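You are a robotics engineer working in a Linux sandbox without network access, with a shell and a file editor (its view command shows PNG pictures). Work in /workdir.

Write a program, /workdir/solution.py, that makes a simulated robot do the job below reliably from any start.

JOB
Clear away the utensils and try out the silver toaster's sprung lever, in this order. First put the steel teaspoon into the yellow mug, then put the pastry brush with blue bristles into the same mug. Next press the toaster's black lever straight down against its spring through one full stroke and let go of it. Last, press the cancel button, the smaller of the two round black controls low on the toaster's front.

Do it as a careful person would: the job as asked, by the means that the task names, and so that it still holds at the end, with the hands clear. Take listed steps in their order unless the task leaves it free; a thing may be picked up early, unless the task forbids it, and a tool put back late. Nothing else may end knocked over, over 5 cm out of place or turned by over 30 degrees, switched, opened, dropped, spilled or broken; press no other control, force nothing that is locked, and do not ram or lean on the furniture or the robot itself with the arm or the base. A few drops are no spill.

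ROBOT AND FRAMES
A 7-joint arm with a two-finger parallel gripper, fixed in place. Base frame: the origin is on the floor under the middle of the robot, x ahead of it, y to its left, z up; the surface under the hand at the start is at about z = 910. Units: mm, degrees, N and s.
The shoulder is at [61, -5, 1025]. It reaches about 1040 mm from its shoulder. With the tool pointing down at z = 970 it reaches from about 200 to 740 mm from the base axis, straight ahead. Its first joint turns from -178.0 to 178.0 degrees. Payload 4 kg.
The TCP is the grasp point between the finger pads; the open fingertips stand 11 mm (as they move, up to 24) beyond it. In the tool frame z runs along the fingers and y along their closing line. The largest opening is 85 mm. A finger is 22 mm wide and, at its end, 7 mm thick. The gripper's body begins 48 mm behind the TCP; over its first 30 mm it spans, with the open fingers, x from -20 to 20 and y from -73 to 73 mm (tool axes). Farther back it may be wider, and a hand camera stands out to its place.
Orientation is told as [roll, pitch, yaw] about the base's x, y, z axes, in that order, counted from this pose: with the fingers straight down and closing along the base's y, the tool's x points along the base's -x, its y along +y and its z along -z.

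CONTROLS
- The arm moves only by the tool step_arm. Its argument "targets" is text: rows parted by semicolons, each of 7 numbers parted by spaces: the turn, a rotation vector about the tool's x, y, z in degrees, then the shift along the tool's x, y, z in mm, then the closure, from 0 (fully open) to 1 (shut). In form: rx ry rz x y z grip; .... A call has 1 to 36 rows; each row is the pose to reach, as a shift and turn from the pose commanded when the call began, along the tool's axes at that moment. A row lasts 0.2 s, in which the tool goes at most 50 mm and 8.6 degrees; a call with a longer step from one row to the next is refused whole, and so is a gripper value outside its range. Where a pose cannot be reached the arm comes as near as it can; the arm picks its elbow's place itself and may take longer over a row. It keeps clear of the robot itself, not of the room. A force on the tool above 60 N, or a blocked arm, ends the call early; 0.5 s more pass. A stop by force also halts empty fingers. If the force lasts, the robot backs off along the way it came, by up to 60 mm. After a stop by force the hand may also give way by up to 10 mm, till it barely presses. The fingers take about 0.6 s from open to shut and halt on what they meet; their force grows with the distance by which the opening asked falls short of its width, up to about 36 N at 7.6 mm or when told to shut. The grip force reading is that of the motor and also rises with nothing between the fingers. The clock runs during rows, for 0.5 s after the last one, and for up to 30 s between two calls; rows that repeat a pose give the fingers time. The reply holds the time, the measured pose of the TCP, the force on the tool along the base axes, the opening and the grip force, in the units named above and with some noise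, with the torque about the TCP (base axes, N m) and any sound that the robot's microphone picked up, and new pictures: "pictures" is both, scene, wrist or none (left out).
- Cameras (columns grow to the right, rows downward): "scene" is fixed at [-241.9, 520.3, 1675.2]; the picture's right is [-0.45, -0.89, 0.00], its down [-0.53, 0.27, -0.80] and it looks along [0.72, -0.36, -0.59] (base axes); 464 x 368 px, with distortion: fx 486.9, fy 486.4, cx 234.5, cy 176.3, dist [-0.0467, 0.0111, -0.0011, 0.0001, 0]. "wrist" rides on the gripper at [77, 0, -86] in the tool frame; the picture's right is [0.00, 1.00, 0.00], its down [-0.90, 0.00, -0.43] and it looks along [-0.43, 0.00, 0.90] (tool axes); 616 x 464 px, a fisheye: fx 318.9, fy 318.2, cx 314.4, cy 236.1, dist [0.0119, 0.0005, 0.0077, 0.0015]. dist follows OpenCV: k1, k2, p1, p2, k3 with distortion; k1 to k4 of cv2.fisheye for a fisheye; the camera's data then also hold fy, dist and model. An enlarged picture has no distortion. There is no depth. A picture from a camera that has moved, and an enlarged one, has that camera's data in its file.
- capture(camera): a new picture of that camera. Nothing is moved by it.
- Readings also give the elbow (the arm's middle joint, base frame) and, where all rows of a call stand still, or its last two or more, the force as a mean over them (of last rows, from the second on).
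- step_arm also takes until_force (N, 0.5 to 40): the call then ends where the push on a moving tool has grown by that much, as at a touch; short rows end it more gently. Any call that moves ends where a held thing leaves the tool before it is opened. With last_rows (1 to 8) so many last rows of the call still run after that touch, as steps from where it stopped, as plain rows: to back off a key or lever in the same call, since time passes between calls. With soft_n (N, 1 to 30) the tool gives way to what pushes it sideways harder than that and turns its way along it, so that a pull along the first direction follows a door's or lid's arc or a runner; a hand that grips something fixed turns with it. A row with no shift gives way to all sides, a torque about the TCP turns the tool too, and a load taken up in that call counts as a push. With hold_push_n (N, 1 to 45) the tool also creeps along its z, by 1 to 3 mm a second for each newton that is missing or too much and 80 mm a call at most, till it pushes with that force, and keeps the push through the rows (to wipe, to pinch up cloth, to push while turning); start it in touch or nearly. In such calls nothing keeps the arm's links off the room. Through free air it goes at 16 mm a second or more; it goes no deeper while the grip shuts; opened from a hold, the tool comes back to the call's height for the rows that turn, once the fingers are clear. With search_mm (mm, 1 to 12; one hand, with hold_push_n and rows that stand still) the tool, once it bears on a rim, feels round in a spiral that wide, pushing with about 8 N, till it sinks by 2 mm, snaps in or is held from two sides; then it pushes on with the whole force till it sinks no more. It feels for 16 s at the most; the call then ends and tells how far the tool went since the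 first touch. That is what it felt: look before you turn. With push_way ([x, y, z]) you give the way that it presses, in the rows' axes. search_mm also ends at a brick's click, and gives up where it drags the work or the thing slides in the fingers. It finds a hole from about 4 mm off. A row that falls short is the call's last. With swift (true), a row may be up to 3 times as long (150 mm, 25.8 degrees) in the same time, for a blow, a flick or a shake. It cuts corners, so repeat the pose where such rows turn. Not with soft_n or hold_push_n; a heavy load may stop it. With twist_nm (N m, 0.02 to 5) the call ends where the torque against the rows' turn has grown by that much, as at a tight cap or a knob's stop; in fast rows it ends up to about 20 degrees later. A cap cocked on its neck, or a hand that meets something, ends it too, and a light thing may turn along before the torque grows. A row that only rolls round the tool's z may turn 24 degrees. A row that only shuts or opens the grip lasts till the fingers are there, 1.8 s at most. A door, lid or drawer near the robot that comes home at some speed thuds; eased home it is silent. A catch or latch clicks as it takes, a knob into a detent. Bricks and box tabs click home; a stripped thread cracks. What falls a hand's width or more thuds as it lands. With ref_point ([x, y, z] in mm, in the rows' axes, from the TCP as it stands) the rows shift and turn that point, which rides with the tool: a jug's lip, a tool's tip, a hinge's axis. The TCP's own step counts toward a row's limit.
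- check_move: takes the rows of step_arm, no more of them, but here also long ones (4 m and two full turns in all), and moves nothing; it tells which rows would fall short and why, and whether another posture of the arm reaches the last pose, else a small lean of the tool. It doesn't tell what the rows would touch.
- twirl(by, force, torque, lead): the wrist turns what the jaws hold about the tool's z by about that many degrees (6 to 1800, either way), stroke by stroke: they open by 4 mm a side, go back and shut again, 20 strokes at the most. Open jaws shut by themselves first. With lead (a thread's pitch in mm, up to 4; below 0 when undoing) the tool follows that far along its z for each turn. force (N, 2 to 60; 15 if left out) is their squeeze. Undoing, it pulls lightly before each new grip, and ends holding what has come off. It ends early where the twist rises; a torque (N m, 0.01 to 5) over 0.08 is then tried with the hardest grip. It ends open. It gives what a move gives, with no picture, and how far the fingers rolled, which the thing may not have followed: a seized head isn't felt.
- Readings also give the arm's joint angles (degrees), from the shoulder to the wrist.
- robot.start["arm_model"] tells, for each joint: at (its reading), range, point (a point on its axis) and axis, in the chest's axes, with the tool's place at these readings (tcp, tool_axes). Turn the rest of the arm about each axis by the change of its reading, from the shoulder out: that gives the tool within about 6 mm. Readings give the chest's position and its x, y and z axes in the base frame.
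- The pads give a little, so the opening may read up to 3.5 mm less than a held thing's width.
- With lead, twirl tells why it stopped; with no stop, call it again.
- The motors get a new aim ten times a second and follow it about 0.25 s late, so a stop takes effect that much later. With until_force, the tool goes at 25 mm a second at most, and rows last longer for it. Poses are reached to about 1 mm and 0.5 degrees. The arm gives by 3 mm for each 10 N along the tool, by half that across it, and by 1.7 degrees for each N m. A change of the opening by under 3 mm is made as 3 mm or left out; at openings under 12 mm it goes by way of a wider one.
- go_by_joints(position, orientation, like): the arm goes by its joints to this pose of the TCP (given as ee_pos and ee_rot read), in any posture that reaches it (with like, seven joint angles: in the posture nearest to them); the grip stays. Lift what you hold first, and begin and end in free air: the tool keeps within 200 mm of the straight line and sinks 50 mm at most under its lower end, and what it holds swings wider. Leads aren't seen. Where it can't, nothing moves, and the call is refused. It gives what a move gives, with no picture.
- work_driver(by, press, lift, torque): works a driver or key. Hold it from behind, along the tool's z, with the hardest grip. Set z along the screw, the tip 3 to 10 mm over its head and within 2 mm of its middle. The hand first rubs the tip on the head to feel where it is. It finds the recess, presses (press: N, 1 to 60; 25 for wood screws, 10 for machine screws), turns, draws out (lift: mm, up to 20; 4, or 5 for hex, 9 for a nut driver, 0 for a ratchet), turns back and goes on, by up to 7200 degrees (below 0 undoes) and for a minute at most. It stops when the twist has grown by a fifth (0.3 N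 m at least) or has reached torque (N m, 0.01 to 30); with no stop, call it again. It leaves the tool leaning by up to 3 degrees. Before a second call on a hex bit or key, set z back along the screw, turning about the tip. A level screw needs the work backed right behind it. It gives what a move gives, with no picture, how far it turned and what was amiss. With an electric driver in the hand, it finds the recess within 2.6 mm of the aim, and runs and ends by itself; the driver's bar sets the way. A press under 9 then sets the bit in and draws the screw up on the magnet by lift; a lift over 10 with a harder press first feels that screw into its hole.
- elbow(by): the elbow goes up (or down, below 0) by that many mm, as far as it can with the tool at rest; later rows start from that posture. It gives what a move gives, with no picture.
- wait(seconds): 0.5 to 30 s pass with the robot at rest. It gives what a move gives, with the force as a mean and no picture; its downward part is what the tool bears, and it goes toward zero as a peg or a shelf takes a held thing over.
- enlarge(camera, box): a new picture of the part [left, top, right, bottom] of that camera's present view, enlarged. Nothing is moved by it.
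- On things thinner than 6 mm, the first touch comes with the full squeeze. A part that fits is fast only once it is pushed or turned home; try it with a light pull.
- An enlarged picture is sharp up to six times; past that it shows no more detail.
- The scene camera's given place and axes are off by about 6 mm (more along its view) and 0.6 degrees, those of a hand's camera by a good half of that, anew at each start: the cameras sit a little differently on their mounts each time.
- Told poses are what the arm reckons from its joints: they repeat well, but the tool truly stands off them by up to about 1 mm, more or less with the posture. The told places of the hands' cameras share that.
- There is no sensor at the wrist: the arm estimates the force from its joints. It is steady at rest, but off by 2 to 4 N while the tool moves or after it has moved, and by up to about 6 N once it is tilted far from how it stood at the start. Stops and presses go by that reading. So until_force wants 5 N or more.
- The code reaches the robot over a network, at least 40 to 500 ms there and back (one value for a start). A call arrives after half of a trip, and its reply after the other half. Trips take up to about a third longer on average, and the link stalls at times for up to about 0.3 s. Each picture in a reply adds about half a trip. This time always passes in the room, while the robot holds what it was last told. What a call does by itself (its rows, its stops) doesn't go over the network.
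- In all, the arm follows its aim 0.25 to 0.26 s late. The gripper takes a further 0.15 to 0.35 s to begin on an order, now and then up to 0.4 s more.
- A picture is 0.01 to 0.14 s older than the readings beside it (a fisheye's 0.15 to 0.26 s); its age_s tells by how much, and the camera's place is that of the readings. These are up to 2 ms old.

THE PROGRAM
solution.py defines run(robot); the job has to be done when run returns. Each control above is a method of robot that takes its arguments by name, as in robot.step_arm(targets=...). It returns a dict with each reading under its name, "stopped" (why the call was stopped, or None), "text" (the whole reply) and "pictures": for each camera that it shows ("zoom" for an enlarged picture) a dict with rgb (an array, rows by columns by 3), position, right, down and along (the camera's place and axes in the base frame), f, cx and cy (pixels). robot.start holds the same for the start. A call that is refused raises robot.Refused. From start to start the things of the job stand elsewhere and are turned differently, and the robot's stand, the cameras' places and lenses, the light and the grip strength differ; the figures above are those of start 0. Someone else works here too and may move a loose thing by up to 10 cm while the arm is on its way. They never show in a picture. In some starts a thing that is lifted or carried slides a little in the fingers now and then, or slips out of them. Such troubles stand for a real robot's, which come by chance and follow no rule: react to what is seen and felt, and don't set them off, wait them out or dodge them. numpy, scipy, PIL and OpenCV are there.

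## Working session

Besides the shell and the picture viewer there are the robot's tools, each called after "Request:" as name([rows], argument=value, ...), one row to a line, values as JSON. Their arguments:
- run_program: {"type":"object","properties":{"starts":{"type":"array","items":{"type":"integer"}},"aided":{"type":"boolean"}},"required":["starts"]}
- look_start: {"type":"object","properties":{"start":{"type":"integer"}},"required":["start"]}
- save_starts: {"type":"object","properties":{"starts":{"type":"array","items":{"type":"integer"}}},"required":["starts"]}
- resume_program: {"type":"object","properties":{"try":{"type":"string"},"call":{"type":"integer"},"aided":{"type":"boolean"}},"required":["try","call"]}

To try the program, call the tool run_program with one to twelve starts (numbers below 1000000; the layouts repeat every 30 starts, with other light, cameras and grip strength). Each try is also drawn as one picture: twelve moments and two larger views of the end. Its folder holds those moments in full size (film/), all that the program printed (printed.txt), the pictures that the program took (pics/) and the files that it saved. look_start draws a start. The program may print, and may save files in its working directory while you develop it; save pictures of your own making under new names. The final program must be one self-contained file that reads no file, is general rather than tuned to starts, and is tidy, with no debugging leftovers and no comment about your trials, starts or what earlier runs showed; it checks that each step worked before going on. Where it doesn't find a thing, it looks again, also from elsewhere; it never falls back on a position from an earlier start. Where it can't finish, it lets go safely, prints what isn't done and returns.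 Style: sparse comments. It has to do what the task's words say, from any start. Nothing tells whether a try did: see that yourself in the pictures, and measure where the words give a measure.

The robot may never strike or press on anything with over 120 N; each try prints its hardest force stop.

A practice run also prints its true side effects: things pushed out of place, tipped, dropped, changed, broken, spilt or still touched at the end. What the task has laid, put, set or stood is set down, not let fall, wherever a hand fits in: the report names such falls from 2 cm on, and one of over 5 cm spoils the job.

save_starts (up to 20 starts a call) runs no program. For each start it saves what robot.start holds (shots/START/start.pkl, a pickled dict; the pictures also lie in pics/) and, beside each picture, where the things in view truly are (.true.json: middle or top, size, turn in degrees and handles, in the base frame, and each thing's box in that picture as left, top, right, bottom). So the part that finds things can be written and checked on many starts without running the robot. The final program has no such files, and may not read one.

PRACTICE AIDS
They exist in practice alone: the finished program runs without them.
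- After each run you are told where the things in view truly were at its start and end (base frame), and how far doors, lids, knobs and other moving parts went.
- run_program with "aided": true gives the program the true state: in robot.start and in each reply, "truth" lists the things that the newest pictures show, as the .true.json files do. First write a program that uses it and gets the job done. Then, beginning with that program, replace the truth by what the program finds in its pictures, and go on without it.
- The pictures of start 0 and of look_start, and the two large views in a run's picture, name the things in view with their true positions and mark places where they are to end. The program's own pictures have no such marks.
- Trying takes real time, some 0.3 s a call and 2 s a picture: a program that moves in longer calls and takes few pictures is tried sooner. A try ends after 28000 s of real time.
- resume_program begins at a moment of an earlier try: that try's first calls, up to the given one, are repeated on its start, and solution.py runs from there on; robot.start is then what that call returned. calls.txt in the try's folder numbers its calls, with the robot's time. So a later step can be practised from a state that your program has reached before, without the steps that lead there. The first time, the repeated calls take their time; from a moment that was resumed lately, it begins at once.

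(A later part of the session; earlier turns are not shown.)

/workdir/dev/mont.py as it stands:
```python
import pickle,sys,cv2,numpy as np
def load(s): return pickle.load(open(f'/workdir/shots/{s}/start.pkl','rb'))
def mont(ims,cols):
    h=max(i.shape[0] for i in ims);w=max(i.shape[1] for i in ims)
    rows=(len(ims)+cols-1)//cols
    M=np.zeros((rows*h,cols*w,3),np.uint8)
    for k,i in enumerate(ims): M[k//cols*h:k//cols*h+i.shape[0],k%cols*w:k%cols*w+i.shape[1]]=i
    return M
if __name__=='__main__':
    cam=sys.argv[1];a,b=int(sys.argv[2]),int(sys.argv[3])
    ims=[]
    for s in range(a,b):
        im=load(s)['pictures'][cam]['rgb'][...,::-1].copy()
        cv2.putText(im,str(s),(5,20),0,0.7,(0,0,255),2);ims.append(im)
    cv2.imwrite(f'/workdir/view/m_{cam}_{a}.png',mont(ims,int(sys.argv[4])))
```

Request:
run_program(starts=[100,101,102,103,104,105,106,107,108,109], aided=false)

```text
start 100: the program ran to its end; ended at 271 s after 108 calls; force stops 0; side effects: none; picture: runs/029_start100/film.png
truly, at the start (base frame, mm): teaspoon middle [430.0, 281.0, 917.0], turned 9.0 degrees; mug middle [338.0, -216.0, 957.0], turned -52.0 degrees; pastry brush middle [620.0, 250.0, 1105.0], turned 0.0 degrees; toaster lever middle [621.0, 250.0, 1036.0], slid to -0.0 (shut 0.0, open 76.0); toaster browning dial middle [512.0, 220.0, 948.0], turned to 100.0 degrees (shut 0.0, open 250.0)
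truly, at the end (base frame, mm): teaspoon middle [323.0, -222.0, 980.0], turned 78.0 degrees; mug middle [338.0, -216.0, 957.0], turned -52.0 degrees; pastry brush middle [331.0, -228.0, 1011.0], turned 90.0 degrees; toaster lever middle [621.0, 250.0, 1036.0], slid to -0.0 (shut 0.0, open 76.0); toaster cancel button middle [515.0, 280.0, 948.0], slid to -0.0 (shut 0.0, open 2.0); toaster browning dial middle [512.0, 220.0, 948.0], turned to 100.0 degrees (shut 0.0, open 250.0); toaster middle [652.0, 250.0, 1005.0], turned -90.0 degrees
truly, parts that move: toaster lever slides from 0 (shut) to 76 (open) mm: -0 at the start, -0 to 75.6 on the way, -0 at the end; toaster browning dial turns from 0 (shut) to 250 (open) degrees: 100 at the start, 100 to 100 on the way, 100 at the end; kettle lid turns from 0 (shut) to 82 (open) degrees: -0 at the start, -0 to -0 on the way, -0 at the end; kettle switch turns from 0 (shut) to 14 (open) degrees: 0 at the start, 0 to 0 on the way, 0 at the end; toaster cancel button slides from 0 (shut) to 2 (open) mm: -0 at the start, -0 to 1.6 on the way, -0 at the end

start 101: the program ran to its end; ended at 259 s after 108 calls; force stops 0; side effects: none; picture: runs/029_start101/film.png
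truly, at the start (base frame, mm): teaspoon middle [609.0, 565.0, 917.0], turned -9.0 degrees; mug middle [507.0, -49.0, 957.0], turned -75.0 degrees; pastry brush middle [620.0, 250.0, 1105.0], turned 0.0 degrees; toaster lever middle [621.0, 250.0, 1036.0], slid to -0.0 (shut 0.0, open 76.0); toaster browning dial middle [512.0, 220.0, 948.0], turned to 100.0 degrees (shut 0.0, open 250.0); toaster middle [652.0, 250.0, 1005.0], turned -90.0 degrees
truly, at the end (base frame, mm): teaspoon middle [508.0, -53.0, 981.0], turned 101.0 degrees; mug middle [507.0, -49.0, 957.0], turned -75.0 degrees; pastry brush middle [510.0, -58.0, 1010.0], turned 107.0 degrees; toaster lever middle [621.0, 250.0, 1036.0], slid to -0.0 (shut 0.0, open 76.0); toaster cancel button middle [515.0, 280.0, 948.0], slid to -0.0 (shut 0.0, open 2.0); toaster browning dial middle [512.0, 220.0, 948.0], turned to 100.0 degrees (shut 0.0, open 250.0); toaster middle [652.0, 250.0, 1005.0], turned -90.0 degrees
truly, parts that move: toaster lever slides from 0 (shut) to 76 (open) mm: -0 at the start, -0 to 75.6 on the way, -0 at the end; toaster browning dial turns from 0 (shut) to 250 (open) degrees: 100 at the start, 100 to 100 on the way, 100 at the end; kettle lid turns from 0 (shut) to 82 (open) degrees: -0 at the start, -0 to -0 on the way, -0 at the end; kettle switch turns from 0 (shut) to 14 (open) degrees: 0 at the start, 0 to 0 on the way, 0 at the end; toaster cancel button slides from 0 (shut) to 2 (open) mm: -0 at the start, -0 to 1.7 on the way, -0 at the end

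start 102: the program ran to its end; ended at 316 s after 137 calls; force stops 0; side effects: none; picture: runs/029_start102/film.png
truly, at the start (base frame, mm): teaspoon middle [430.0, 408.0, 917.0], turned -101.0 degrees; mug middle [498.0, -39.0, 957.0], turned 172.0 degrees; pastry brush middle [570.0, 200.0, 1105.0], turned 0.0 degrees; toaster lever middle [571.0, 200.0, 1036.0], slid to -0.0 (shut 0.0, open 76.0); toaster cancel button middle [465.0, 230.0, 948.0], slid to -0.0 (shut 0.0, open 2.0); kettle lid middle [608.0, -286.0, 1125.0], turned to -0.0 degrees (shut 0.0, open 82.0); toaster browning dial middle [462.0, 170.0, 948.0], turned to 100.0 degrees (shut 0.0, open 250.0); kettle middle [612.0, -313.0, 1024.0], turned -80.0 degrees; kettle switch middle [521.0, -354.0, 948.0], turned to 0.0 degrees (shut 0.0, open 14.0); kettle base middle [607.0, -282.0, 921.0], turned -80.0 degrees; toaster middle [602.0, 200.0, 1005.0], turned -90.0 degrees
truly, at the end (base frame, mm): teaspoon middle [532.0, -26.0, 981.0], turned -139.0 degrees; mug middle [498.0, -39.0, 957.0], turned 172.0 degrees; pastry brush middle [532.0, -20.0, 1010.0], turned -132.0 degrees; toaster lever middle [571.0, 200.0, 1036.0], slid to -0.0 (shut 0.0, open 76.0); toaster cancel button middle [465.0, 230.0, 948.0], slid to -0.0 (shut 0.0, open 2.0); toaster browning dial middle [462.0, 170.0, 948.0], turned to 100.0 degrees (shut 0.0, open 250.0); toaster middle [602.0, 200.0, 1005.0], turned -90.0 degrees
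truly, parts that move: toaster lever slides from 0 (shut) to 76 (open) mm: -0 at the start, -0 to 75.6 on the way, -0 at the end; toaster cancel button slides from 0 (shut) to 2 (open) mm: -0 at the start, -0 to 1.9 on the way, -0 at the end; kettle lid turns from 0 (shut) to 82 (open) degrees: -0 at the start, -0 to -0 on the way, -0 at the end; toaster browning dial turns from 0 (shut) to 250 (open) degrees: 100 at the start, 100 to 100 on the way, 100 at the end; kettle switch turns from 0 (shut) to 14 (open) degrees: 0 at the start, 0 to 0 on the way, 0 at the end

start 103: the program ran to its end; ended at 258 s after 106 calls; force stops 0; side effects: none; picture: runs/029_start103/film.png
truly, at the start (base frame, mm): teaspoon middle [277.0, 401.0, 917.0], turned -67.0 degrees; mug middle [347.0, 114.0, 957.0], turned -152.0 degrees; pastry brush middle [520.0, 300.0, 1105.0], turned 0.0 degrees; toaster lever middle [521.0, 300.0, 1036.0], slid to -0.0 (shut 0.0, open 76.0); toaster cancel button middle [415.0, 330.0, 948.0], slid to -0.0 (shut 0.0, open 2.0); kettle lid middle [558.0, -186.0, 1125.0], turned to -0.0 degrees (shut 0.0, open 82.0); kettle middle [562.0, -213.0, 1024.0], turned -80.0 degrees; kettle switch middle [471.0, -254.0, 948.0], turned to 0.0 degrees (shut 0.0, open 14.0); kettle base middle [557.0, -182.0, 921.0], turned -80.0 degrees; toaster browning dial middle [412.0, 270.0, 948.0], turned to 100.0 degrees (shut 0.0, open 250.0); toaster middle [552.0, 300.0, 1005.0], turned -90.0 degrees
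truly, at the end (base frame, mm): teaspoon middle [363.0, 145.0, 981.0], turned -89.0 degrees; mug middle [347.0, 114.0, 957.0], turned -152.0 degrees; pastry brush middle [368.0, 150.0, 1010.0], turned -99.0 degrees; toaster lever middle [521.0, 300.0, 1036.0], slid to -0.0 (shut 0.0, open 76.0); toaster cancel button middle [415.0, 330.0, 948.0], slid to -0.0 (shut 0.0, open 2.0); toaster middle [552.0, 300.0, 1005.0], turned -90.0 degrees; toaster browning dial middle [412.0, 270.0, 948.0], turned to 100.0 degrees (shut 0.0, open 250.0)
truly, parts that move: toaster lever slides from 0 (shut) to 76 (open) mm: -0 at the start, -0 to 75.6 on the way, -0 at the end; toaster cancel button slides from 0 (shut) to 2 (open) mm: -0 at the start, -0 to 2 on the way, -0 at the end; kettle lid turns from 0 (shut) to 82 (open) degrees: -0 at the start, -0 to -0 on the way, -0 at the end; kettle switch turns from 0 (shut) to 14 (open) degrees: 0 at the start, 0 to 0 on the way, 0 at the end; toaster browning dial turns from 0 (shut) to 250 (open) degrees: 100 at the start, 100 to 100 on the way, 100 at the end; egg box lid turns from 0 (shut) to 150 (open) degrees: -0 at the start, -0 to -0 on the way, -0 at the end

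start 104: the program ran to its end; ended at 277 s after 114 calls; force stops 0; side effects: none; picture: runs/029_start104/film.png
truly, at the start (base frame, mm): teaspoon middle [381.0, 355.0, 917.0], turned -154.0 degrees; mug middle [392.0, -249.0, 957.0], turned 29.0 degrees; pastry brush middle [620.0, 250.0, 1105.0], turned 0.0 degrees; toaster lever middle [621.0, 250.0, 1036.0], slid to -0.0 (shut 0.0, open 76.0); toaster browning dial middle [512.0, 220.0, 948.0], turned to 100.0 degrees (shut 0.0, open 250.0); toaster middle [652.0, 250.0, 1005.0], turned -90.0 degrees
truly, at the end (base frame, mm): teaspoon middle [381.0, -283.0, 984.0], turned 133.0 degrees; mug middle [392.0, -249.0, 957.0], turned 29.0 degrees; pastry brush middle [372.0, -288.0, 1008.0], turned 83.0 degrees; toaster lever middle [621.0, 250.0, 1036.0], slid to -0.0 (shut 0.0, open 76.0); toaster cancel button middle [515.0, 280.0, 948.0], slid to -0.0 (shut 0.0, open 2.0); toaster browning dial middle [512.0, 220.0, 948.0], turned to 100.0 degrees (shut 0.0, open 250.0); toaster middle [652.0, 250.0, 1005.0], turned -90.0 degrees
truly, parts that move: toaster lever slides from 0 (shut) to 76 (open) mm: -0 at the start, -0 to 75.6 on the way, -0 at the end; toaster browning dial turns from 0 (shut) to 250 (open) degrees: 100 at the start, 100 to 100 on the way, 100 at the end; kettle lid turns from 0 (shut) to 82 (open) degrees: -0 at the start, -0 to -0 on the way, -0 at the end; kettle switch turns from 0 (shut) to 14 (open) degrees: 0 at the start, 0 to 0 on the way, 0 at the end; toaster cancel button slides from 0 (shut) to 2 (open) mm: -0 at the start, -0 to 1.6 on the way, -0 at the end

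start 105: the program ran to its end; ended at 260 s after 110 calls; force stops 0; side effects: none; picture: runs/029_start105/film.png
truly, at the start (base frame, mm): teaspoon middle [315.0, 538.0, 917.0], turned -24.0 degrees; mug middle [554.0, -2.0, 957.0], turned 66.0 degrees; pastry brush middle [520.0, 250.0, 1105.0], turned 0.0 degrees; toaster lever middle [521.0, 250.0, 1036.0], slid to -0.0 (shut 0.0, open 76.0); toaster cancel button middle [415.0, 280.0, 948.0], slid to -0.0 (shut 0.0, open 2.0); toaster browning dial middle [412.0, 220.0, 948.0], turned to 100.0 degrees (shut 0.0, open 250.0); toaster middle [552.0, 250.0, 1005.0], turned -90.0 degrees; kettle lid middle [558.0, -236.0, 1125.0], turned to -0.0 degrees (shut 0.0, open 82.0); toaster plug middle [788.0, 70.0, 1080.0], turned -90.0 degrees
truly, at the end (base frame, mm): teaspoon middle [564.0, -32.0, 981.0], turned 145.0 degrees; mug middle [554.0, -2.0, 957.0], turned 67.0 degrees; pastry brush middle [571.0, -32.0, 1010.0], turned 147.0 degrees; toaster lever middle [521.0, 250.0, 1036.0], slid to -0.0 (shut 0.0, open 76.0); toaster cancel button middle [415.0, 280.0, 948.0], slid to -0.0 (shut 0.0, open 2.0); toaster browning dial middle [412.0, 220.0, 948.0], turned to 100.0 degrees (shut 0.0, open 250.0); toaster middle [552.0, 250.0, 1005.0], turned -90.0 degrees
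truly, parts that move: toaster lever slides from 0 (shut) to 76 (open) mm: -0 at the start, -0 to 75.6 on the way, -0 at the end; toaster cancel button slides from 0 (shut) to 2 (open) mm: -0 at the start, -0 to 2 on the way, -0 at the end; toaster browning dial turns from 0 (shut) to 250 (open) degrees: 100 at the start, 100 to 100 on the way, 100 at the end; kettle lid turns from 0 (shut) to 82 (open) degrees: -0 at the start, -0 to -0 on the way, -0 at the end; kettle switch turns from 0 (shut) to 14 (open) degrees: 0 at the start, 0 to 0 on the way, 0 at the end

start 106: the program ran to its end; ended at 474 s after 196 calls; force stops 0; side effects: none; picture: runs/029_start106/film.png
truly, at the start (base frame, mm): teaspoon middle [560.0, 374.0, 917.0], turned -113.0 degrees; mug middle [618.0, -16.0, 957.0], turned -60.0 degrees; pastry brush middle [570.0, 200.0, 1105.0], turned 0.0 degrees; toaster lever middle [571.0, 200.0, 1036.0], slid to -0.0 (shut 0.0, open 76.0); toaster browning dial middle [462.0, 170.0, 948.0], turned to 100.0 degrees (shut 0.0, open 250.0)
truly, at the end (base frame, mm): teaspoon middle [628.0, 15.0, 984.0], turned -108.0 degrees; mug middle [618.0, -16.0, 957.0], turned -60.0 degrees; pastry brush middle [637.0, 10.0, 1009.0], turned -152.0 degrees; toaster lever middle [571.0, 200.0, 1036.0], slid to -0.0 (shut 0.0, open 76.0); toaster cancel button middle [465.0, 230.0, 948.0], slid to -0.0 (shut 0.0, open 2.0); toaster browning dial middle [462.0, 170.0, 948.0], turned to 100.0 degrees (shut 0.0, open 250.0); toaster middle [602.0, 200.0, 1005.0], turned -90.0 degrees
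truly, parts that move: toaster lever slides from 0 (shut) to 76 (open) mm: -0 at the start, -0 to 75.6 on the way, -0 at the end; toaster browning dial turns from 0 (shut) to 250 (open) degrees: 100 at the start, 100 to 100 on the way, 100 at the end; kettle lid turns from 0 (shut) to 82 (open) degrees: -0 at the start, -0 to -0 on the way, -0 at the end; kettle switch turns from 0 (shut) to 14 (open) degrees: 0 at the start, 0 to 0 on the way, 0 at the end; toaster cancel button slides from 0 (shut) to 2 (open) mm: -0 at the start, -0 to 1.9 on the way, -0 at the end

start 107: the program ran to its end; ended at 278 s after 118 calls; force stops 0; side effects: none; picture: runs/029_start107/film.png
truly, at the start (base frame, mm): teaspoon middle [568.0, 467.0, 917.0], turned 122.0 degrees; mug middle [427.0, 203.0, 957.0], turned 27.0 degrees; pastry brush middle [620.0, 250.0, 1105.0], turned 0.0 degrees; toaster lever middle [621.0, 250.0, 1036.0], slid to -0.0 (shut 0.0, open 76.0); toaster cancel button middle [515.0, 280.0, 948.0], slid to -0.0 (shut 0.0, open 2.0); toaster browning dial middle [512.0, 220.0, 948.0], turned to 100.0 degrees (shut 0.0, open 250.0)
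truly, at the end (base frame, mm): teaspoon middle [427.0, 179.0, 981.0], turned 128.0 degrees; mug middle [427.0, 203.0, 957.0], turned 27.0 degrees; pastry brush middle [435.0, 180.0, 1010.0], turned 146.0 degrees; toaster lever middle [621.0, 250.0, 1036.0], slid to -0.0 (shut 0.0, open 76.0); toaster cancel button middle [515.0, 280.0, 948.0], slid to -0.0 (shut 0.0, open 2.0); toaster browning dial middle [512.0, 220.0, 948.0], turned to 100.0 degrees (shut 0.0, open 250.0); toaster middle [652.0, 250.0, 1005.0], turned -90.0 degrees
truly, parts that move: toaster lever slides from 0 (shut) to 76 (open) mm: -0 at the start, -0 to 75.6 on the way, -0 at the end; toaster cancel button slides from 0 (shut) to 2 (open) mm: -0 at the start, -0 to 2 on the way, -0 at the end; toaster browning dial turns from 0 (shut) to 250 (open) degrees: 100 at the start, 100 to 100 on the way, 100 at the end; kettle lid turns from 0 (shut) to 82 (open) degrees: -0 at the start, -0 to -0 on the way, -0 at the end; kettle switch turns from 0 (shut) to 14 (open) degrees: 0 at the start, 0 to 0 on the way, 0 at the end

start 108: the program ran to its end; ended at 401 s after 170 calls; force stops 0; side effects: none; picture: runs/029_start108/film.png
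truly, at the start (base frame, mm): teaspoon middle [271.0, 264.0, 917.0], turned -74.0 degrees; mug middle [288.0, -241.0, 957.0], turned -2.0 degrees; pastry brush middle [570.0, 200.0, 1105.0], turned 0.0 degrees; toaster lever middle [571.0, 200.0, 1036.0], slid to -0.0 (shut 0.0, open 76.0); toaster cancel button middle [465.0, 230.0, 948.0], slid to -0.0 (shut 0.0, open 2.0); toaster browning dial middle [462.0, 170.0, 948.0], turned to 100.0 degrees (shut 0.0, open 250.0)
truly, at the end (base frame, mm): mug middle [288.0, -241.0, 957.0], turned -2.0 degrees; pastry brush middle [264.0, -265.0, 1011.0], turned 71.0 degrees; toaster lever middle [571.0, 200.0, 1036.0], slid to -0.0 (shut 0.0, open 76.0); toaster cancel button middle [465.0, 230.0, 948.0], slid to -0.0 (shut 0.0, open 2.0); toaster browning dial middle [462.0, 170.0, 948.0], turned to 100.0 degrees (shut 0.0, open 250.0); toaster middle [602.0, 200.0, 1005.0], turned -90.0 degrees
truly, parts that move: toaster lever slides from 0 (shut) to 76 (open) mm: -0 at the start, -0 to 75.6 on the way, -0 at the end; toaster cancel button slides from 0 (shut) to 2 (open) mm: -0 at the start, -0 to 1.8 on the way, -0 at the end; toaster browning dial turns from 0 (shut) to 250 (open) degrees: 100 at the start, 100 to 100 on the way, 100 at the end; kettle lid turns from 0 (shut) to 82 (open) degrees: -0 at the start, -0 to -0 on the way, -0 at the end; kettle switch turns from 0 (shut) to 14 (open) degrees: 0 at the start, 0 to 0 on the way, 0 at the end

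start 109: the program ran to its end; ended at 252 s after 105 calls; force stops 0; side effects: none; picture: runs/029_start109/film.png
truly, at the start (base frame, mm): teaspoon middle [253.0, 356.0, 917.0], turned 77.0 degrees; mug middle [278.0, -260.0, 957.0], turned 76.0 degrees; pastry brush middle [520.0, 200.0, 1105.0], turned 0.0 degrees; toaster lever middle [521.0, 200.0, 1036.0], slid to -0.0 (shut 0.0, open 76.0); toaster cancel button middle [415.0, 230.0, 948.0], slid to -0.0 (shut 0.0, open 2.0); toaster browning dial middle [412.0, 170.0, 948.0], turned to 100.0 degrees (shut 0.0, open 250.0); kettle lid middle [558.0, -286.0, 1125.0], turned to -0.0 degrees (shut 0.0, open 82.0); toaster middle [552.0, 200.0, 1005.0], turned -90.0 degrees; kettle middle [562.0, -313.0, 1024.0], turned -80.0 degrees; toaster plug middle [788.0, 20.0, 1080.0], turned -90.0 degrees
truly, at the end (base frame, mm): mug middle [278.0, -260.0, 957.0], turned 76.0 degrees; pastry brush middle [266.0, -306.0, 1009.0], turned 71.0 degrees; toaster lever middle [521.0, 200.0, 1036.0], slid to -0.0 (shut 0.0, open 76.0); toaster cancel button middle [415.0, 230.0, 948.0], slid to -0.0 (shut 0.0, open 2.0); toaster browning dial middle [412.0, 170.0, 948.0], turned to 100.0 degrees (shut 0.0, open 250.0); toaster middle [552.0, 200.0, 1005.0], turned -90.0 degrees
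truly, parts that move: toaster lever slides from 0 (shut) to 76 (open) mm: -0 at the start, -0 to 75.6 on the way, -0 at the end; toaster cancel button slides from 0 (shut) to 2 (open) mm: -0 at the start, -0 to 2 on the way, -0 at the end; toaster browning dial turns from 0 (shut) to 250 (open) degrees: 100 at the start, 100 to 100 on the way, 100 at the end; kettle lid turns from 0 (shut) to 82 (open) degrees: -0 at the start, -0 to -0 on the way, -0 at the end; kettle switch turns from 0 (shut) to 14 (open) degrees: 0 at the start, 0 to 0 on the way, 0 at the end
```

```bash
cd /workdir && for d in runs/029_start*; do echo "$d printed=[$(cat $d/printed.txt)] slips=$(grep -c -i 'left the tool' $d/calls.txt) pics=$(ls $d/pics | grep -c png)"; done; ls runs/029_start108 runs/029_start108/film; ls runs/029_start108/pics | tail -12; head -c 600 runs/029_start106/calls.txt; grep -i "stop\|left\|thud\|sound" runs/029_start106/calls.txt | cut -c1-200 | head -30
```

```text
runs/029_start100 printed=[] slips=0 pics=30
runs/029_start101 printed=[] slips=0 pics=30
runs/029_start102 printed=[] slips=0 pics=36
runs/029_start103 printed=[] slips=0 pics=30
runs/029_start104 printed=[] slips=0 pics=32
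runs/029_start105 printed=[] slips=0 pics=30
runs/029_start106 printed=[] slips=0 pics=47
runs/029_start107 printed=[] slips=0 pics=32
runs/029_start108 printed=[] slips=0 pics=43
runs/029_start109 printed=[] slips=0 pics=30
runs/029_start108:
calls.txt
film
film.png
pics
printed.txt
solution.py

runs/029_start108/film:
00_0s.png
01_19s.png
02_63s.png
03_85s.png
04_108s.png
05_128s.png
06_163s.png
07_196s.png
08_230s.png
09_272s.png
10_342s.png
11_401s.png
175_wrist.json
175_wrist.png
178_wrist.json
178_wrist.png
183_wrist.json
183_wrist.png
186_wrist.json
186_wrist.png
194_wrist.json
194_wrist.png
203_wrist.json
203_wrist.png
1 1.3 s step_arm
2 8.1 s go_by_joints
3 13.5 s step_arm
4 14.8 s step_arm
5 17.7 s step_arm
6 18.9 s step_arm
7 22.2 s step_arm
8 23.5 s step_arm
9 26.4 s step_arm
10 27.7 s step_arm
11 29.6 s step_arm
12 30.9 s step_arm
13 33.5 s step_arm
14 34.8 s step_arm
15 37.3 s step_arm
16 38.6 s step_arm
17 41.1 s step_arm
18 42.4 s step_arm
19 61.2 s step_arm
20 63.9 s elbow
21 64.9 s check_move
22 68.8 s step_arm
23 72.4 s step_arm
24 73.7 s step_arm
25 76.0 s step_arm
26 77.3 s step_arm
27 79.1 s step_arm
28 80.8 s step_arm
29 83.9 s step_arm
30 86.1 s step_arm
31 87.9 s step_arm
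32 89.2 s step_arm
```

View /workdir/runs/029_start108/film.png

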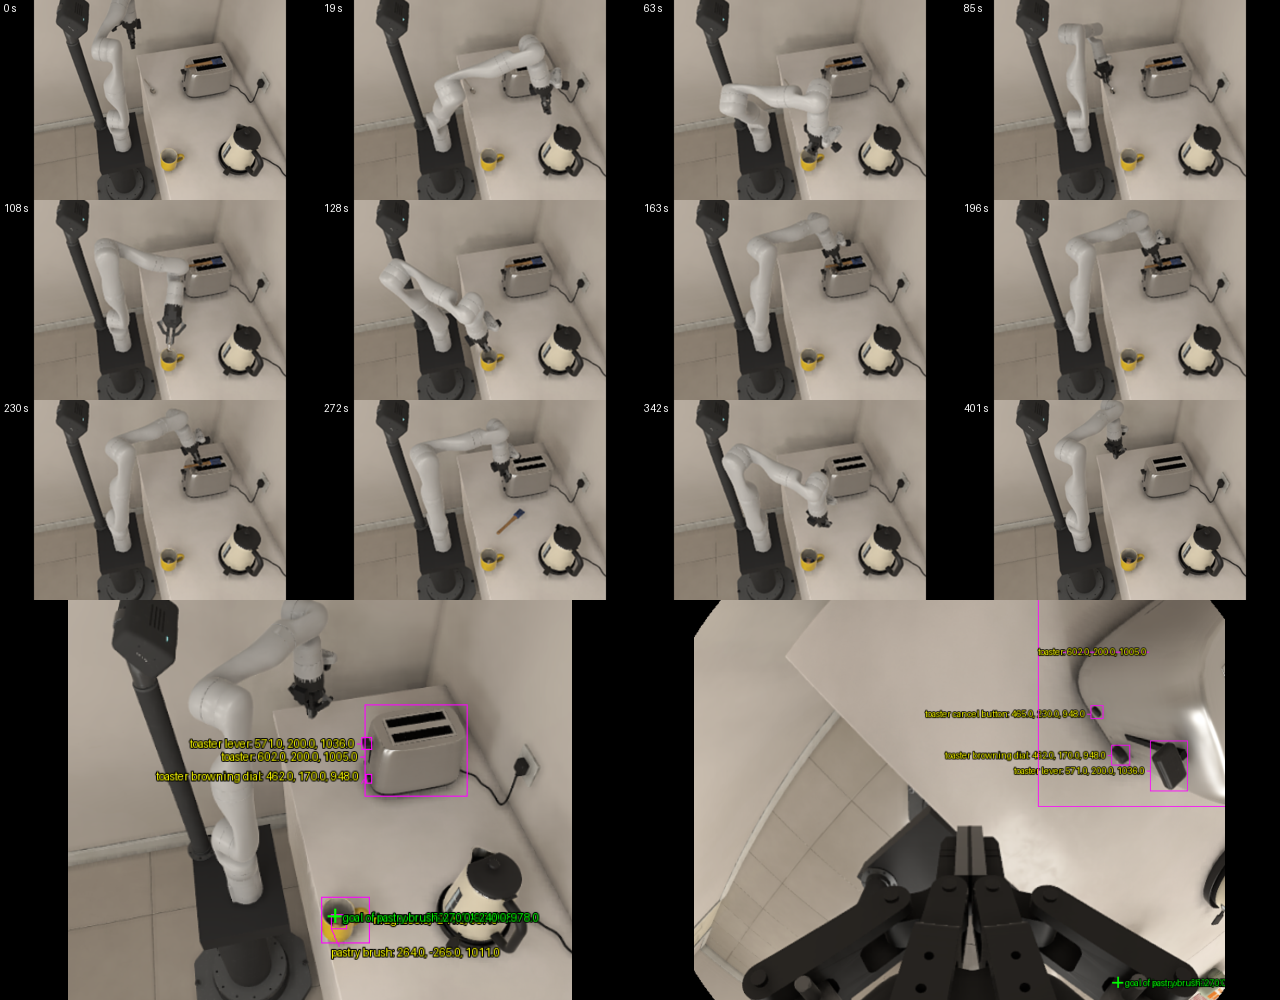

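View /workdir/runs/029_start109/film.png

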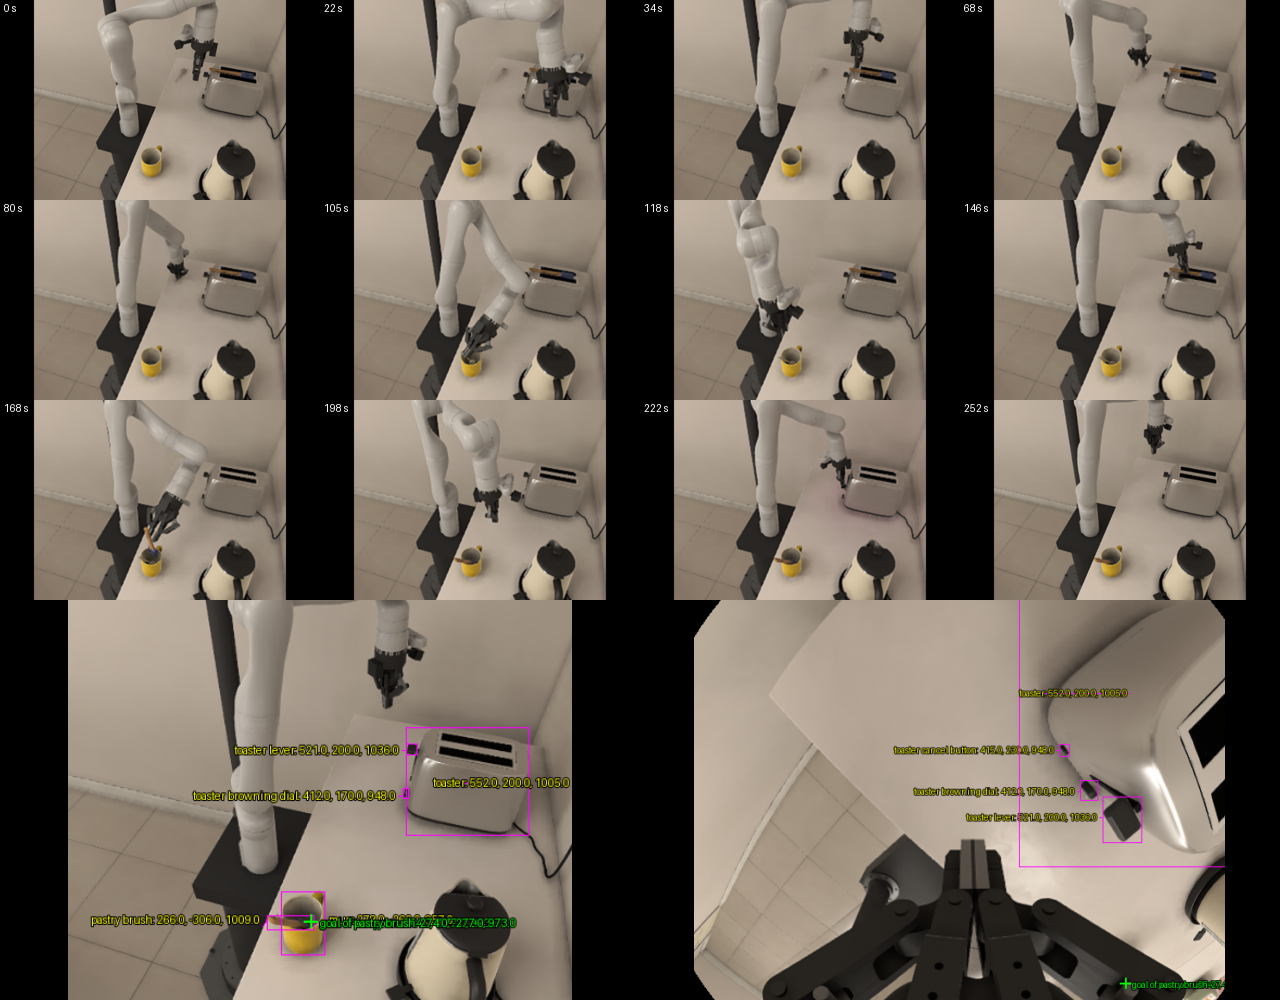

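```bash
cd /workdir && cat dev/vw.py; for s in 100 101 102 103 104 105 106 107 108 109; do echo "== $s"; awk 'NF>4' runs/029_start$s/calls.txt | cut -c1-140 | tr '\n' '|'; echo; done; ls runs/029_start108/pics | grep png | tr '\n' ' '; echo; ls runs/029_start109/pics | grep png | tr '\n' ' '; echo;  ls runs/029_start106/pics | grep png | tr '\n' ' '; echo; ls runs/029_start102/pics | grep png | tr '\n' ' '; grep -l "left the tool" runs/028*/calls.txt runs/027*/calls.txt | wc -l
```

```text
import sys,cv2,glob,pickle,numpy as np
sys.path.insert(0,'/workdir/dev')
from mont import mont
_c={}
def views(run):
    if run not in _c:
        vs=pickle.load(open(f'/workdir/runs/{run}/views.pkl','rb'))
        for v in vs:
            p=v['reading']['pictures']['wrist']; p['rgb']=cv2.imdecode(p.pop('png'),1)
        _c.clear(); _c[run]=vs
    return _c[run]
def save(ims,cols,sc=1.0,f='a'):
    cv2.imwrite(f'/workdir/view/{f}.png',mont([cv2.resize(i,None,fx=sc,fy=sc,interpolation=cv2.INTER_AREA if sc<1 else cv2.INTER_CUBIC) for i in ims],cols))
if __name__=='__main__':
    ims=[]
    for a in sys.argv[3:]:
        run,idx=a.split(':')
        for i in idx.split(','):
            im=views(run)[int(i)]['reading']['pictures']['wrist']['rgb'][...,::-1].copy()
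            cv2.putText(im,f'{run}:{i}',(30,20),0,.6,(0,0,255),1); ims.append(im)
    save(ims,int(sys.argv[1]),float(sys.argv[2]))
== 100

== 101

== 102

== 103

== 104

== 105

== 106

== 107

== 108

== 109

000_scene.png 000_wrist.png 006_wrist.png 008_wrist.png 011_wrist.png 014_wrist.png 016_wrist.png 019_wrist.png 021_wrist.png 024_wrist.png 031_wrist.png 033_wrist.png 041_wrist.png 046_wrist.png 049_wrist.png 056_wrist.png 063_wrist.png 067_wrist.png 074_wrist.png 077_wrist.png 090_wrist.png 093_wrist.png 098_wrist.png 100_wrist.png 113_wrist.png 116_wrist.png 121_wrist.png 124_wrist.png 130_wrist.png 141_wrist.png 144_wrist.png 149_wrist.png 151_wrist.png 158_wrist.png 161_wrist.png 164_wrist.png 169_wrist.png 175_wrist.png 178_wrist.png 183_wrist.png 186_wrist.png 194_wrist.png 203_wrist.png 
000_scene.png 000_wrist.png 005_wrist.png 008_wrist.png 011_wrist.png 014_wrist.png 016_wrist.png 019_wrist.png 021_wrist.png 024_wrist.png 030_wrist.png 032_wrist.png 040_wrist.png 045_wrist.png 048_wrist.png 054_wrist.png 061_wrist.png 064_wrist.png 069_wrist.png 072_wrist.png 079_wrist.png 084_wrist.png 086_wrist.png 092_wrist.png 098_wrist.png 102_wrist.png 108_wrist.png 112_wrist.png 120_wrist.png 129_wrist.png 
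000_scene.png 000_wrist.png 006_wrist.png 008_wrist.png 011_wrist.png 014_wrist.png 016_wrist.png 019_wrist.png 021_wrist.png 024_wrist.png 032_wrist.png 035_wrist.png 042_wrist.png 059_wrist.png 062_wrist.png 069_wrist.png 080_wrist.png 084_wrist.png 089_wrist.png 091_wrist.png 098_wrist.png 108_wrist.png 111_wrist.png 116_wrist.png 118_wrist.png 131_wrist.png 134_wrist.png 139_wrist.png 141_wrist.png 148_wrist.png 153_wrist.png 155_wrist.png 161_wrist.png 167_wrist.png 171_wrist.png 175_wrist.png 177_wrist.png 184_wrist.png 189_wrist.png 191_wrist.png 196_wrist.png 203_wrist.png 206_wrist.png 212_wrist.png 215_wrist.png 223_wrist.png 232_wrist.png 
000_scene.png 000_wrist.png 005_wrist.png 008_wrist.png 011_wrist.png 013_wrist.png 016_wrist.png 019_wrist.png 021_wrist.png 024_wrist.png 031_wrist.png 033_wrist.png 041_wrist.png 053_wrist.png 056_wrist.png 063_wrist.png 065_wrist.png 072_wrist.png 078_wrist.png 080_wrist.png 086_wrist.png 094_wrist.png 097_wrist.png 101_wrist.png 106_wrist.png 108_wrist.png 115_wrist.png 120_wrist.png 122_wrist.png 128_wrist.png 135_wrist.png 138_wrist.png 144_wrist.png 147_wrist.png 155_wrist.png 166_wrist.png 0
```

```bash
cd /workdir && cat > dev/pv.py <<'E'
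import sys,cv2,glob
sys.path.insert(0,'/workdir/dev')
from mont import mont
ims=[]
for a in sys.argv[3:]:
    run,idx=a.split(':')
    for i in idx.split(','):
        im=cv2.imread(f'/workdir/runs/{run}/pics/{int(i):03d}_wrist.png')
        cv2.putText(im,f'{run}:{i}',(30,24),0,.9,(0,0,255),2); ims.append(im)
sc=float(sys.argv[2])
cv2.imwrite('/workdir/view/a.png',mont([cv2.resize(i,None,fx=sc,fy=sc,interpolation=cv2.INTER_AREA) for i in ims],int(sys.argv[1])))
E
python dev/pv.py 5 0.5 029_start108:56,63,67,74,77,90,93,98,100,113,116,121,124,130,141,144,149,151,158,161,164,169,175,178,183; sed -n 50,135p runs/029_start108/calls.txt | awk '{printf "%s:%s:%s ", $1,$2,substr($4,1,2)}'; grep -rl "left the tool" runs/02[4-8]* | head -3
```

```text
50:135.2:st 51:136.4:st 52:143.1:st 53:145.3:el 54:146.2:ch 55:150.7:st 56:151.9:st 57:154.7:st 58:156.0:st 59:158.2:st 60:159.9:st 61:161.4:st 62:163.5:st 63:165.3:st 64:167.2:st 65:169.2:st 66:170.6:st 67:171.5:ch 68:174.0:st 69:175.3:st 70:176.5:ch 71:179.1:st 72:180.4:st 73:184.6:st 74:185.8:ch 75:188.3:st 76:189.6:st 77:192.4:st 78:193.7:st 79:195.8:st 80:197.4:st 81:199.1:st 82:201.4:st 83:203.0:st 84:204.9:st 85:207.0:st 86:208.3:st 87:209.2:ch 88:211.7:st 89:213.0:st 90:214.4:ch 91:216.8:st 92:218.2:st 93:222.5:st 94:223.7:ch 95:226.2:st 96:227.5:st 97:230.1:st 98:231.4:st 99:233.5:st 100:235.2:st 101:237.1:st 102:239.5:st 103:241.2:st 104:242.5:st 105:244.3:ch 106:248.0:st 107:248.8:st 108:250.7:st 109:252.8:st 110:254.2:st 111:255.1:ch 112:257.6:st 113:258.9:st 114:260.1:ch 115:262.7:st 116:264.0:st 117:270.5:st 118:271.6:ch 119:274.3:st 120:275.6:st 121:278.2:st 122:279.5:st 123:281.4:st 124:283.1:st 125:286.5:st 126:288.8:st 127:290.4:st 128:291.7:st 129:293.5:ch 130:298.4:st 131:299.7:st 132:303.0:st 133:304.3:st 134:305.7:st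 135:310.4:st runs/024_start51/log.txt
runs/024_start55/log.txt
runs/024_start56/log.txt
```

View /workdir/view/a.png

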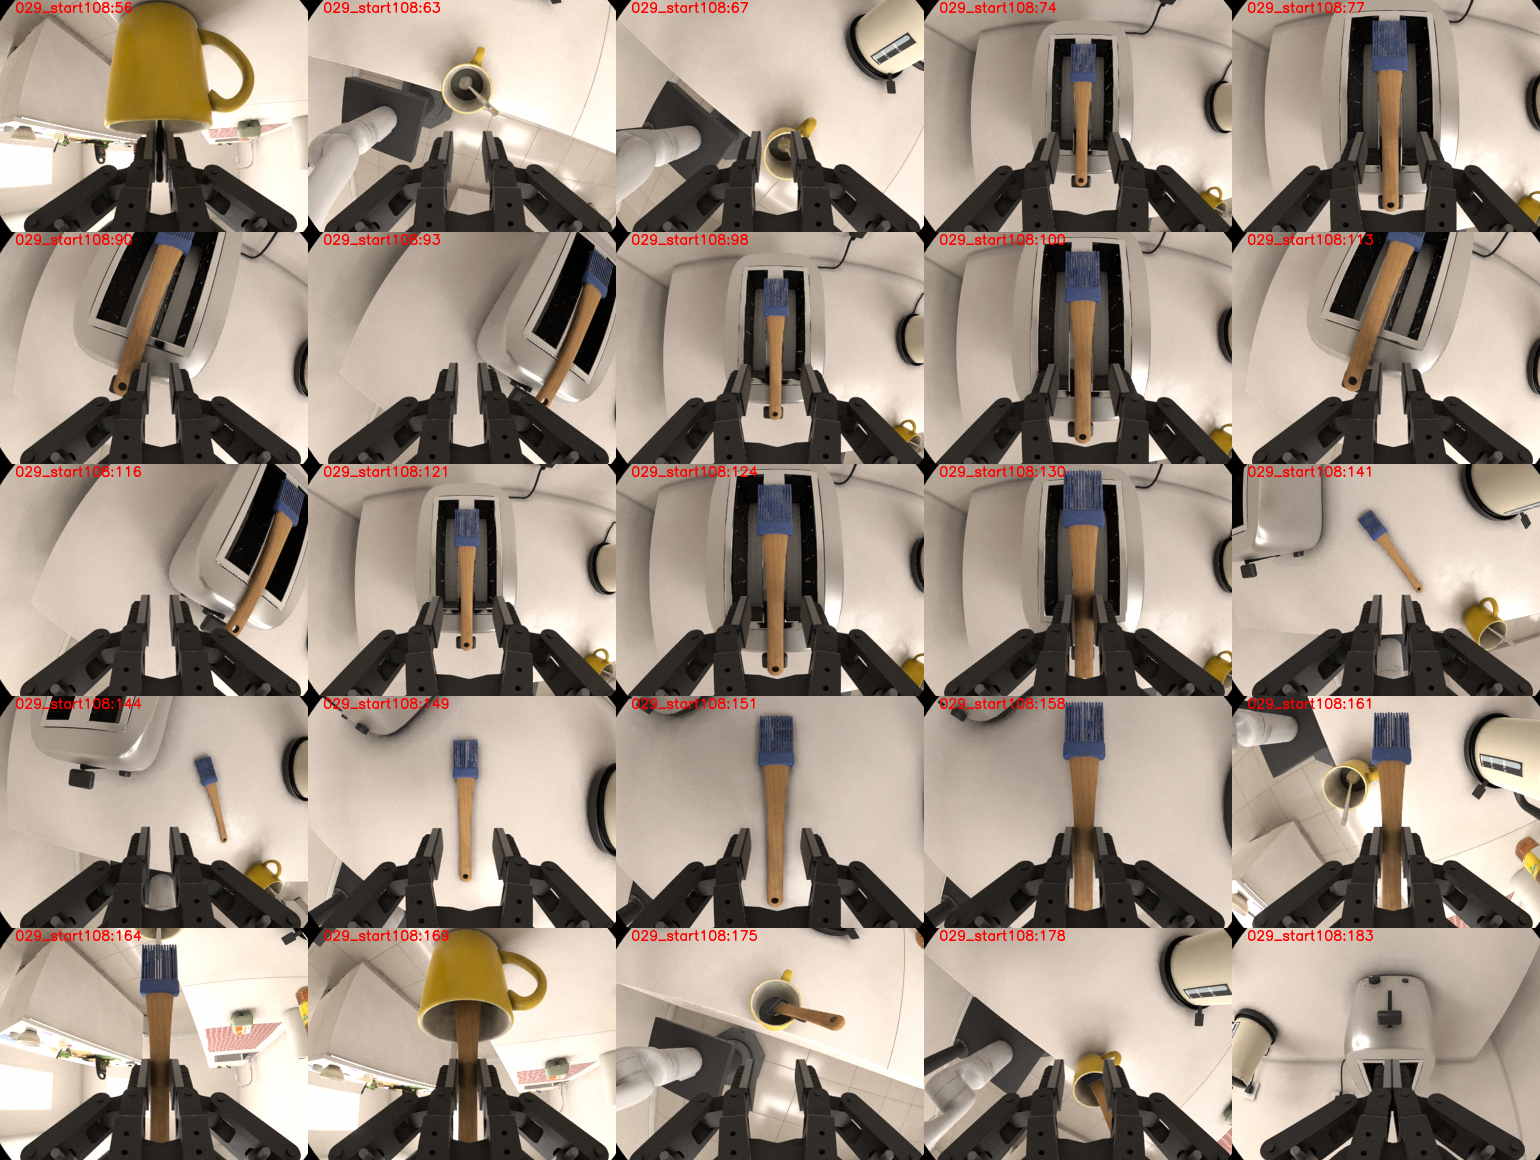

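```bash
cd /workdir && python dev/pv.py 6 0.42 029_start106:42,59,62,69,80,84,89,98,108,111,118,131,134,141,148,153,161,167,171,177,184,189,196,203 029_start102:41,53,56,72,86,94,115,135 029_start109:61,84,98,102; for s in 102 106; do awk 'NR>24 && NR<165 {printf "%s:%s ", $1,substr($4,1,2)}' runs/029_start$s/calls.txt | cut -c1-900; echo; done
```

```text
25:st 26:st 27:st 28:st 29:st 30:st 31:st 32:ch 33:st 34:st 35:st 36:st 37:ch 38:st 39:st 40:st 41:ch 42:st 43:st 44:st 45:ch 46:st 47:st 48:st 49:st 50:st 51:st 52:st 53:st 54:st 55:st 56:st 57:ch 58:st 59:st 60:st 61:st 62:st 63:st 64:st 65:st 66:st 67:st 68:st 69:st 70:ch 71:st 72:st 73:st 74:ch 75:st 76:st 77:ch 78:st 79:st 80:st 81:ch 82:st 83:st 84:st 85:st 86:st 87:st 88:st 89:st 90:st 91:st 92:ch 93:st 94:st 95:st 96:st 97:st 98:st 99:st 100:st 101:st 102:st 103:st 104:st 105:ch 106:st 107:st 108:st 109:ch 110:st 111:st 112:st 113:ch 114:st 115:st 116:st 117:ch 118:st 119:st 120:st 121:st 122:st 123:st 124:ch 125:st 126:st 127:ch 128:st 129:st 130:st 131:st 132:el 133:ch 134:st 135:st 136:ch 137:st 

25:st 26:st 27:st 28:st 29:st 30:st 31:st 32:st 33:el 34:ch 35:st 36:st 37:st 38:st 39:st 40:st 41:ch 42:st 43:st 44:st 45:st 46:st 47:st 48:st 49:st 50:st 51:st 52:st 53:el 54:ch 55:st 56:st 57:st 58:st 59:ch 60:st 61:st 62:ch 63:st 64:st 65:st 66:ch 67:st 68:st 69:st 70:st 71:st 72:st 73:st 74:st 75:st 76:st 77:ch 78:st 79:st 80:st 81:st 82:ch 83:st 84:st 85:ch 86:st 87:st 88:st 89:ch 90:st 91:st 92:st 93:st 94:st 95:st 96:st 97:st 98:st 99:st 100:st 101:st 102:ch 103:st 104:st 105:ch 106:st 107:st 108:st 109:ch 110:st 111:st 112:st 113:st 114:st 115:st 116:st 117:st 118:st 119:st 120:ch 121:st 122:st 123:st 124:st 125:st 126:st 127:st 128:st 129:st 130:st 131:st 132:st 133:ch 134:st 135:st 136:st 137:ch 138:st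 139:st 140:st 141:ch 142:st 143:st 144:st 145:st 146:st 147:st 148:st 149:st 150:st 151:st 152:ch 153:st 154:st 155:st 156:st 157:st 158:st 159:st 160:st 161:st 162:st 163:st 16
```

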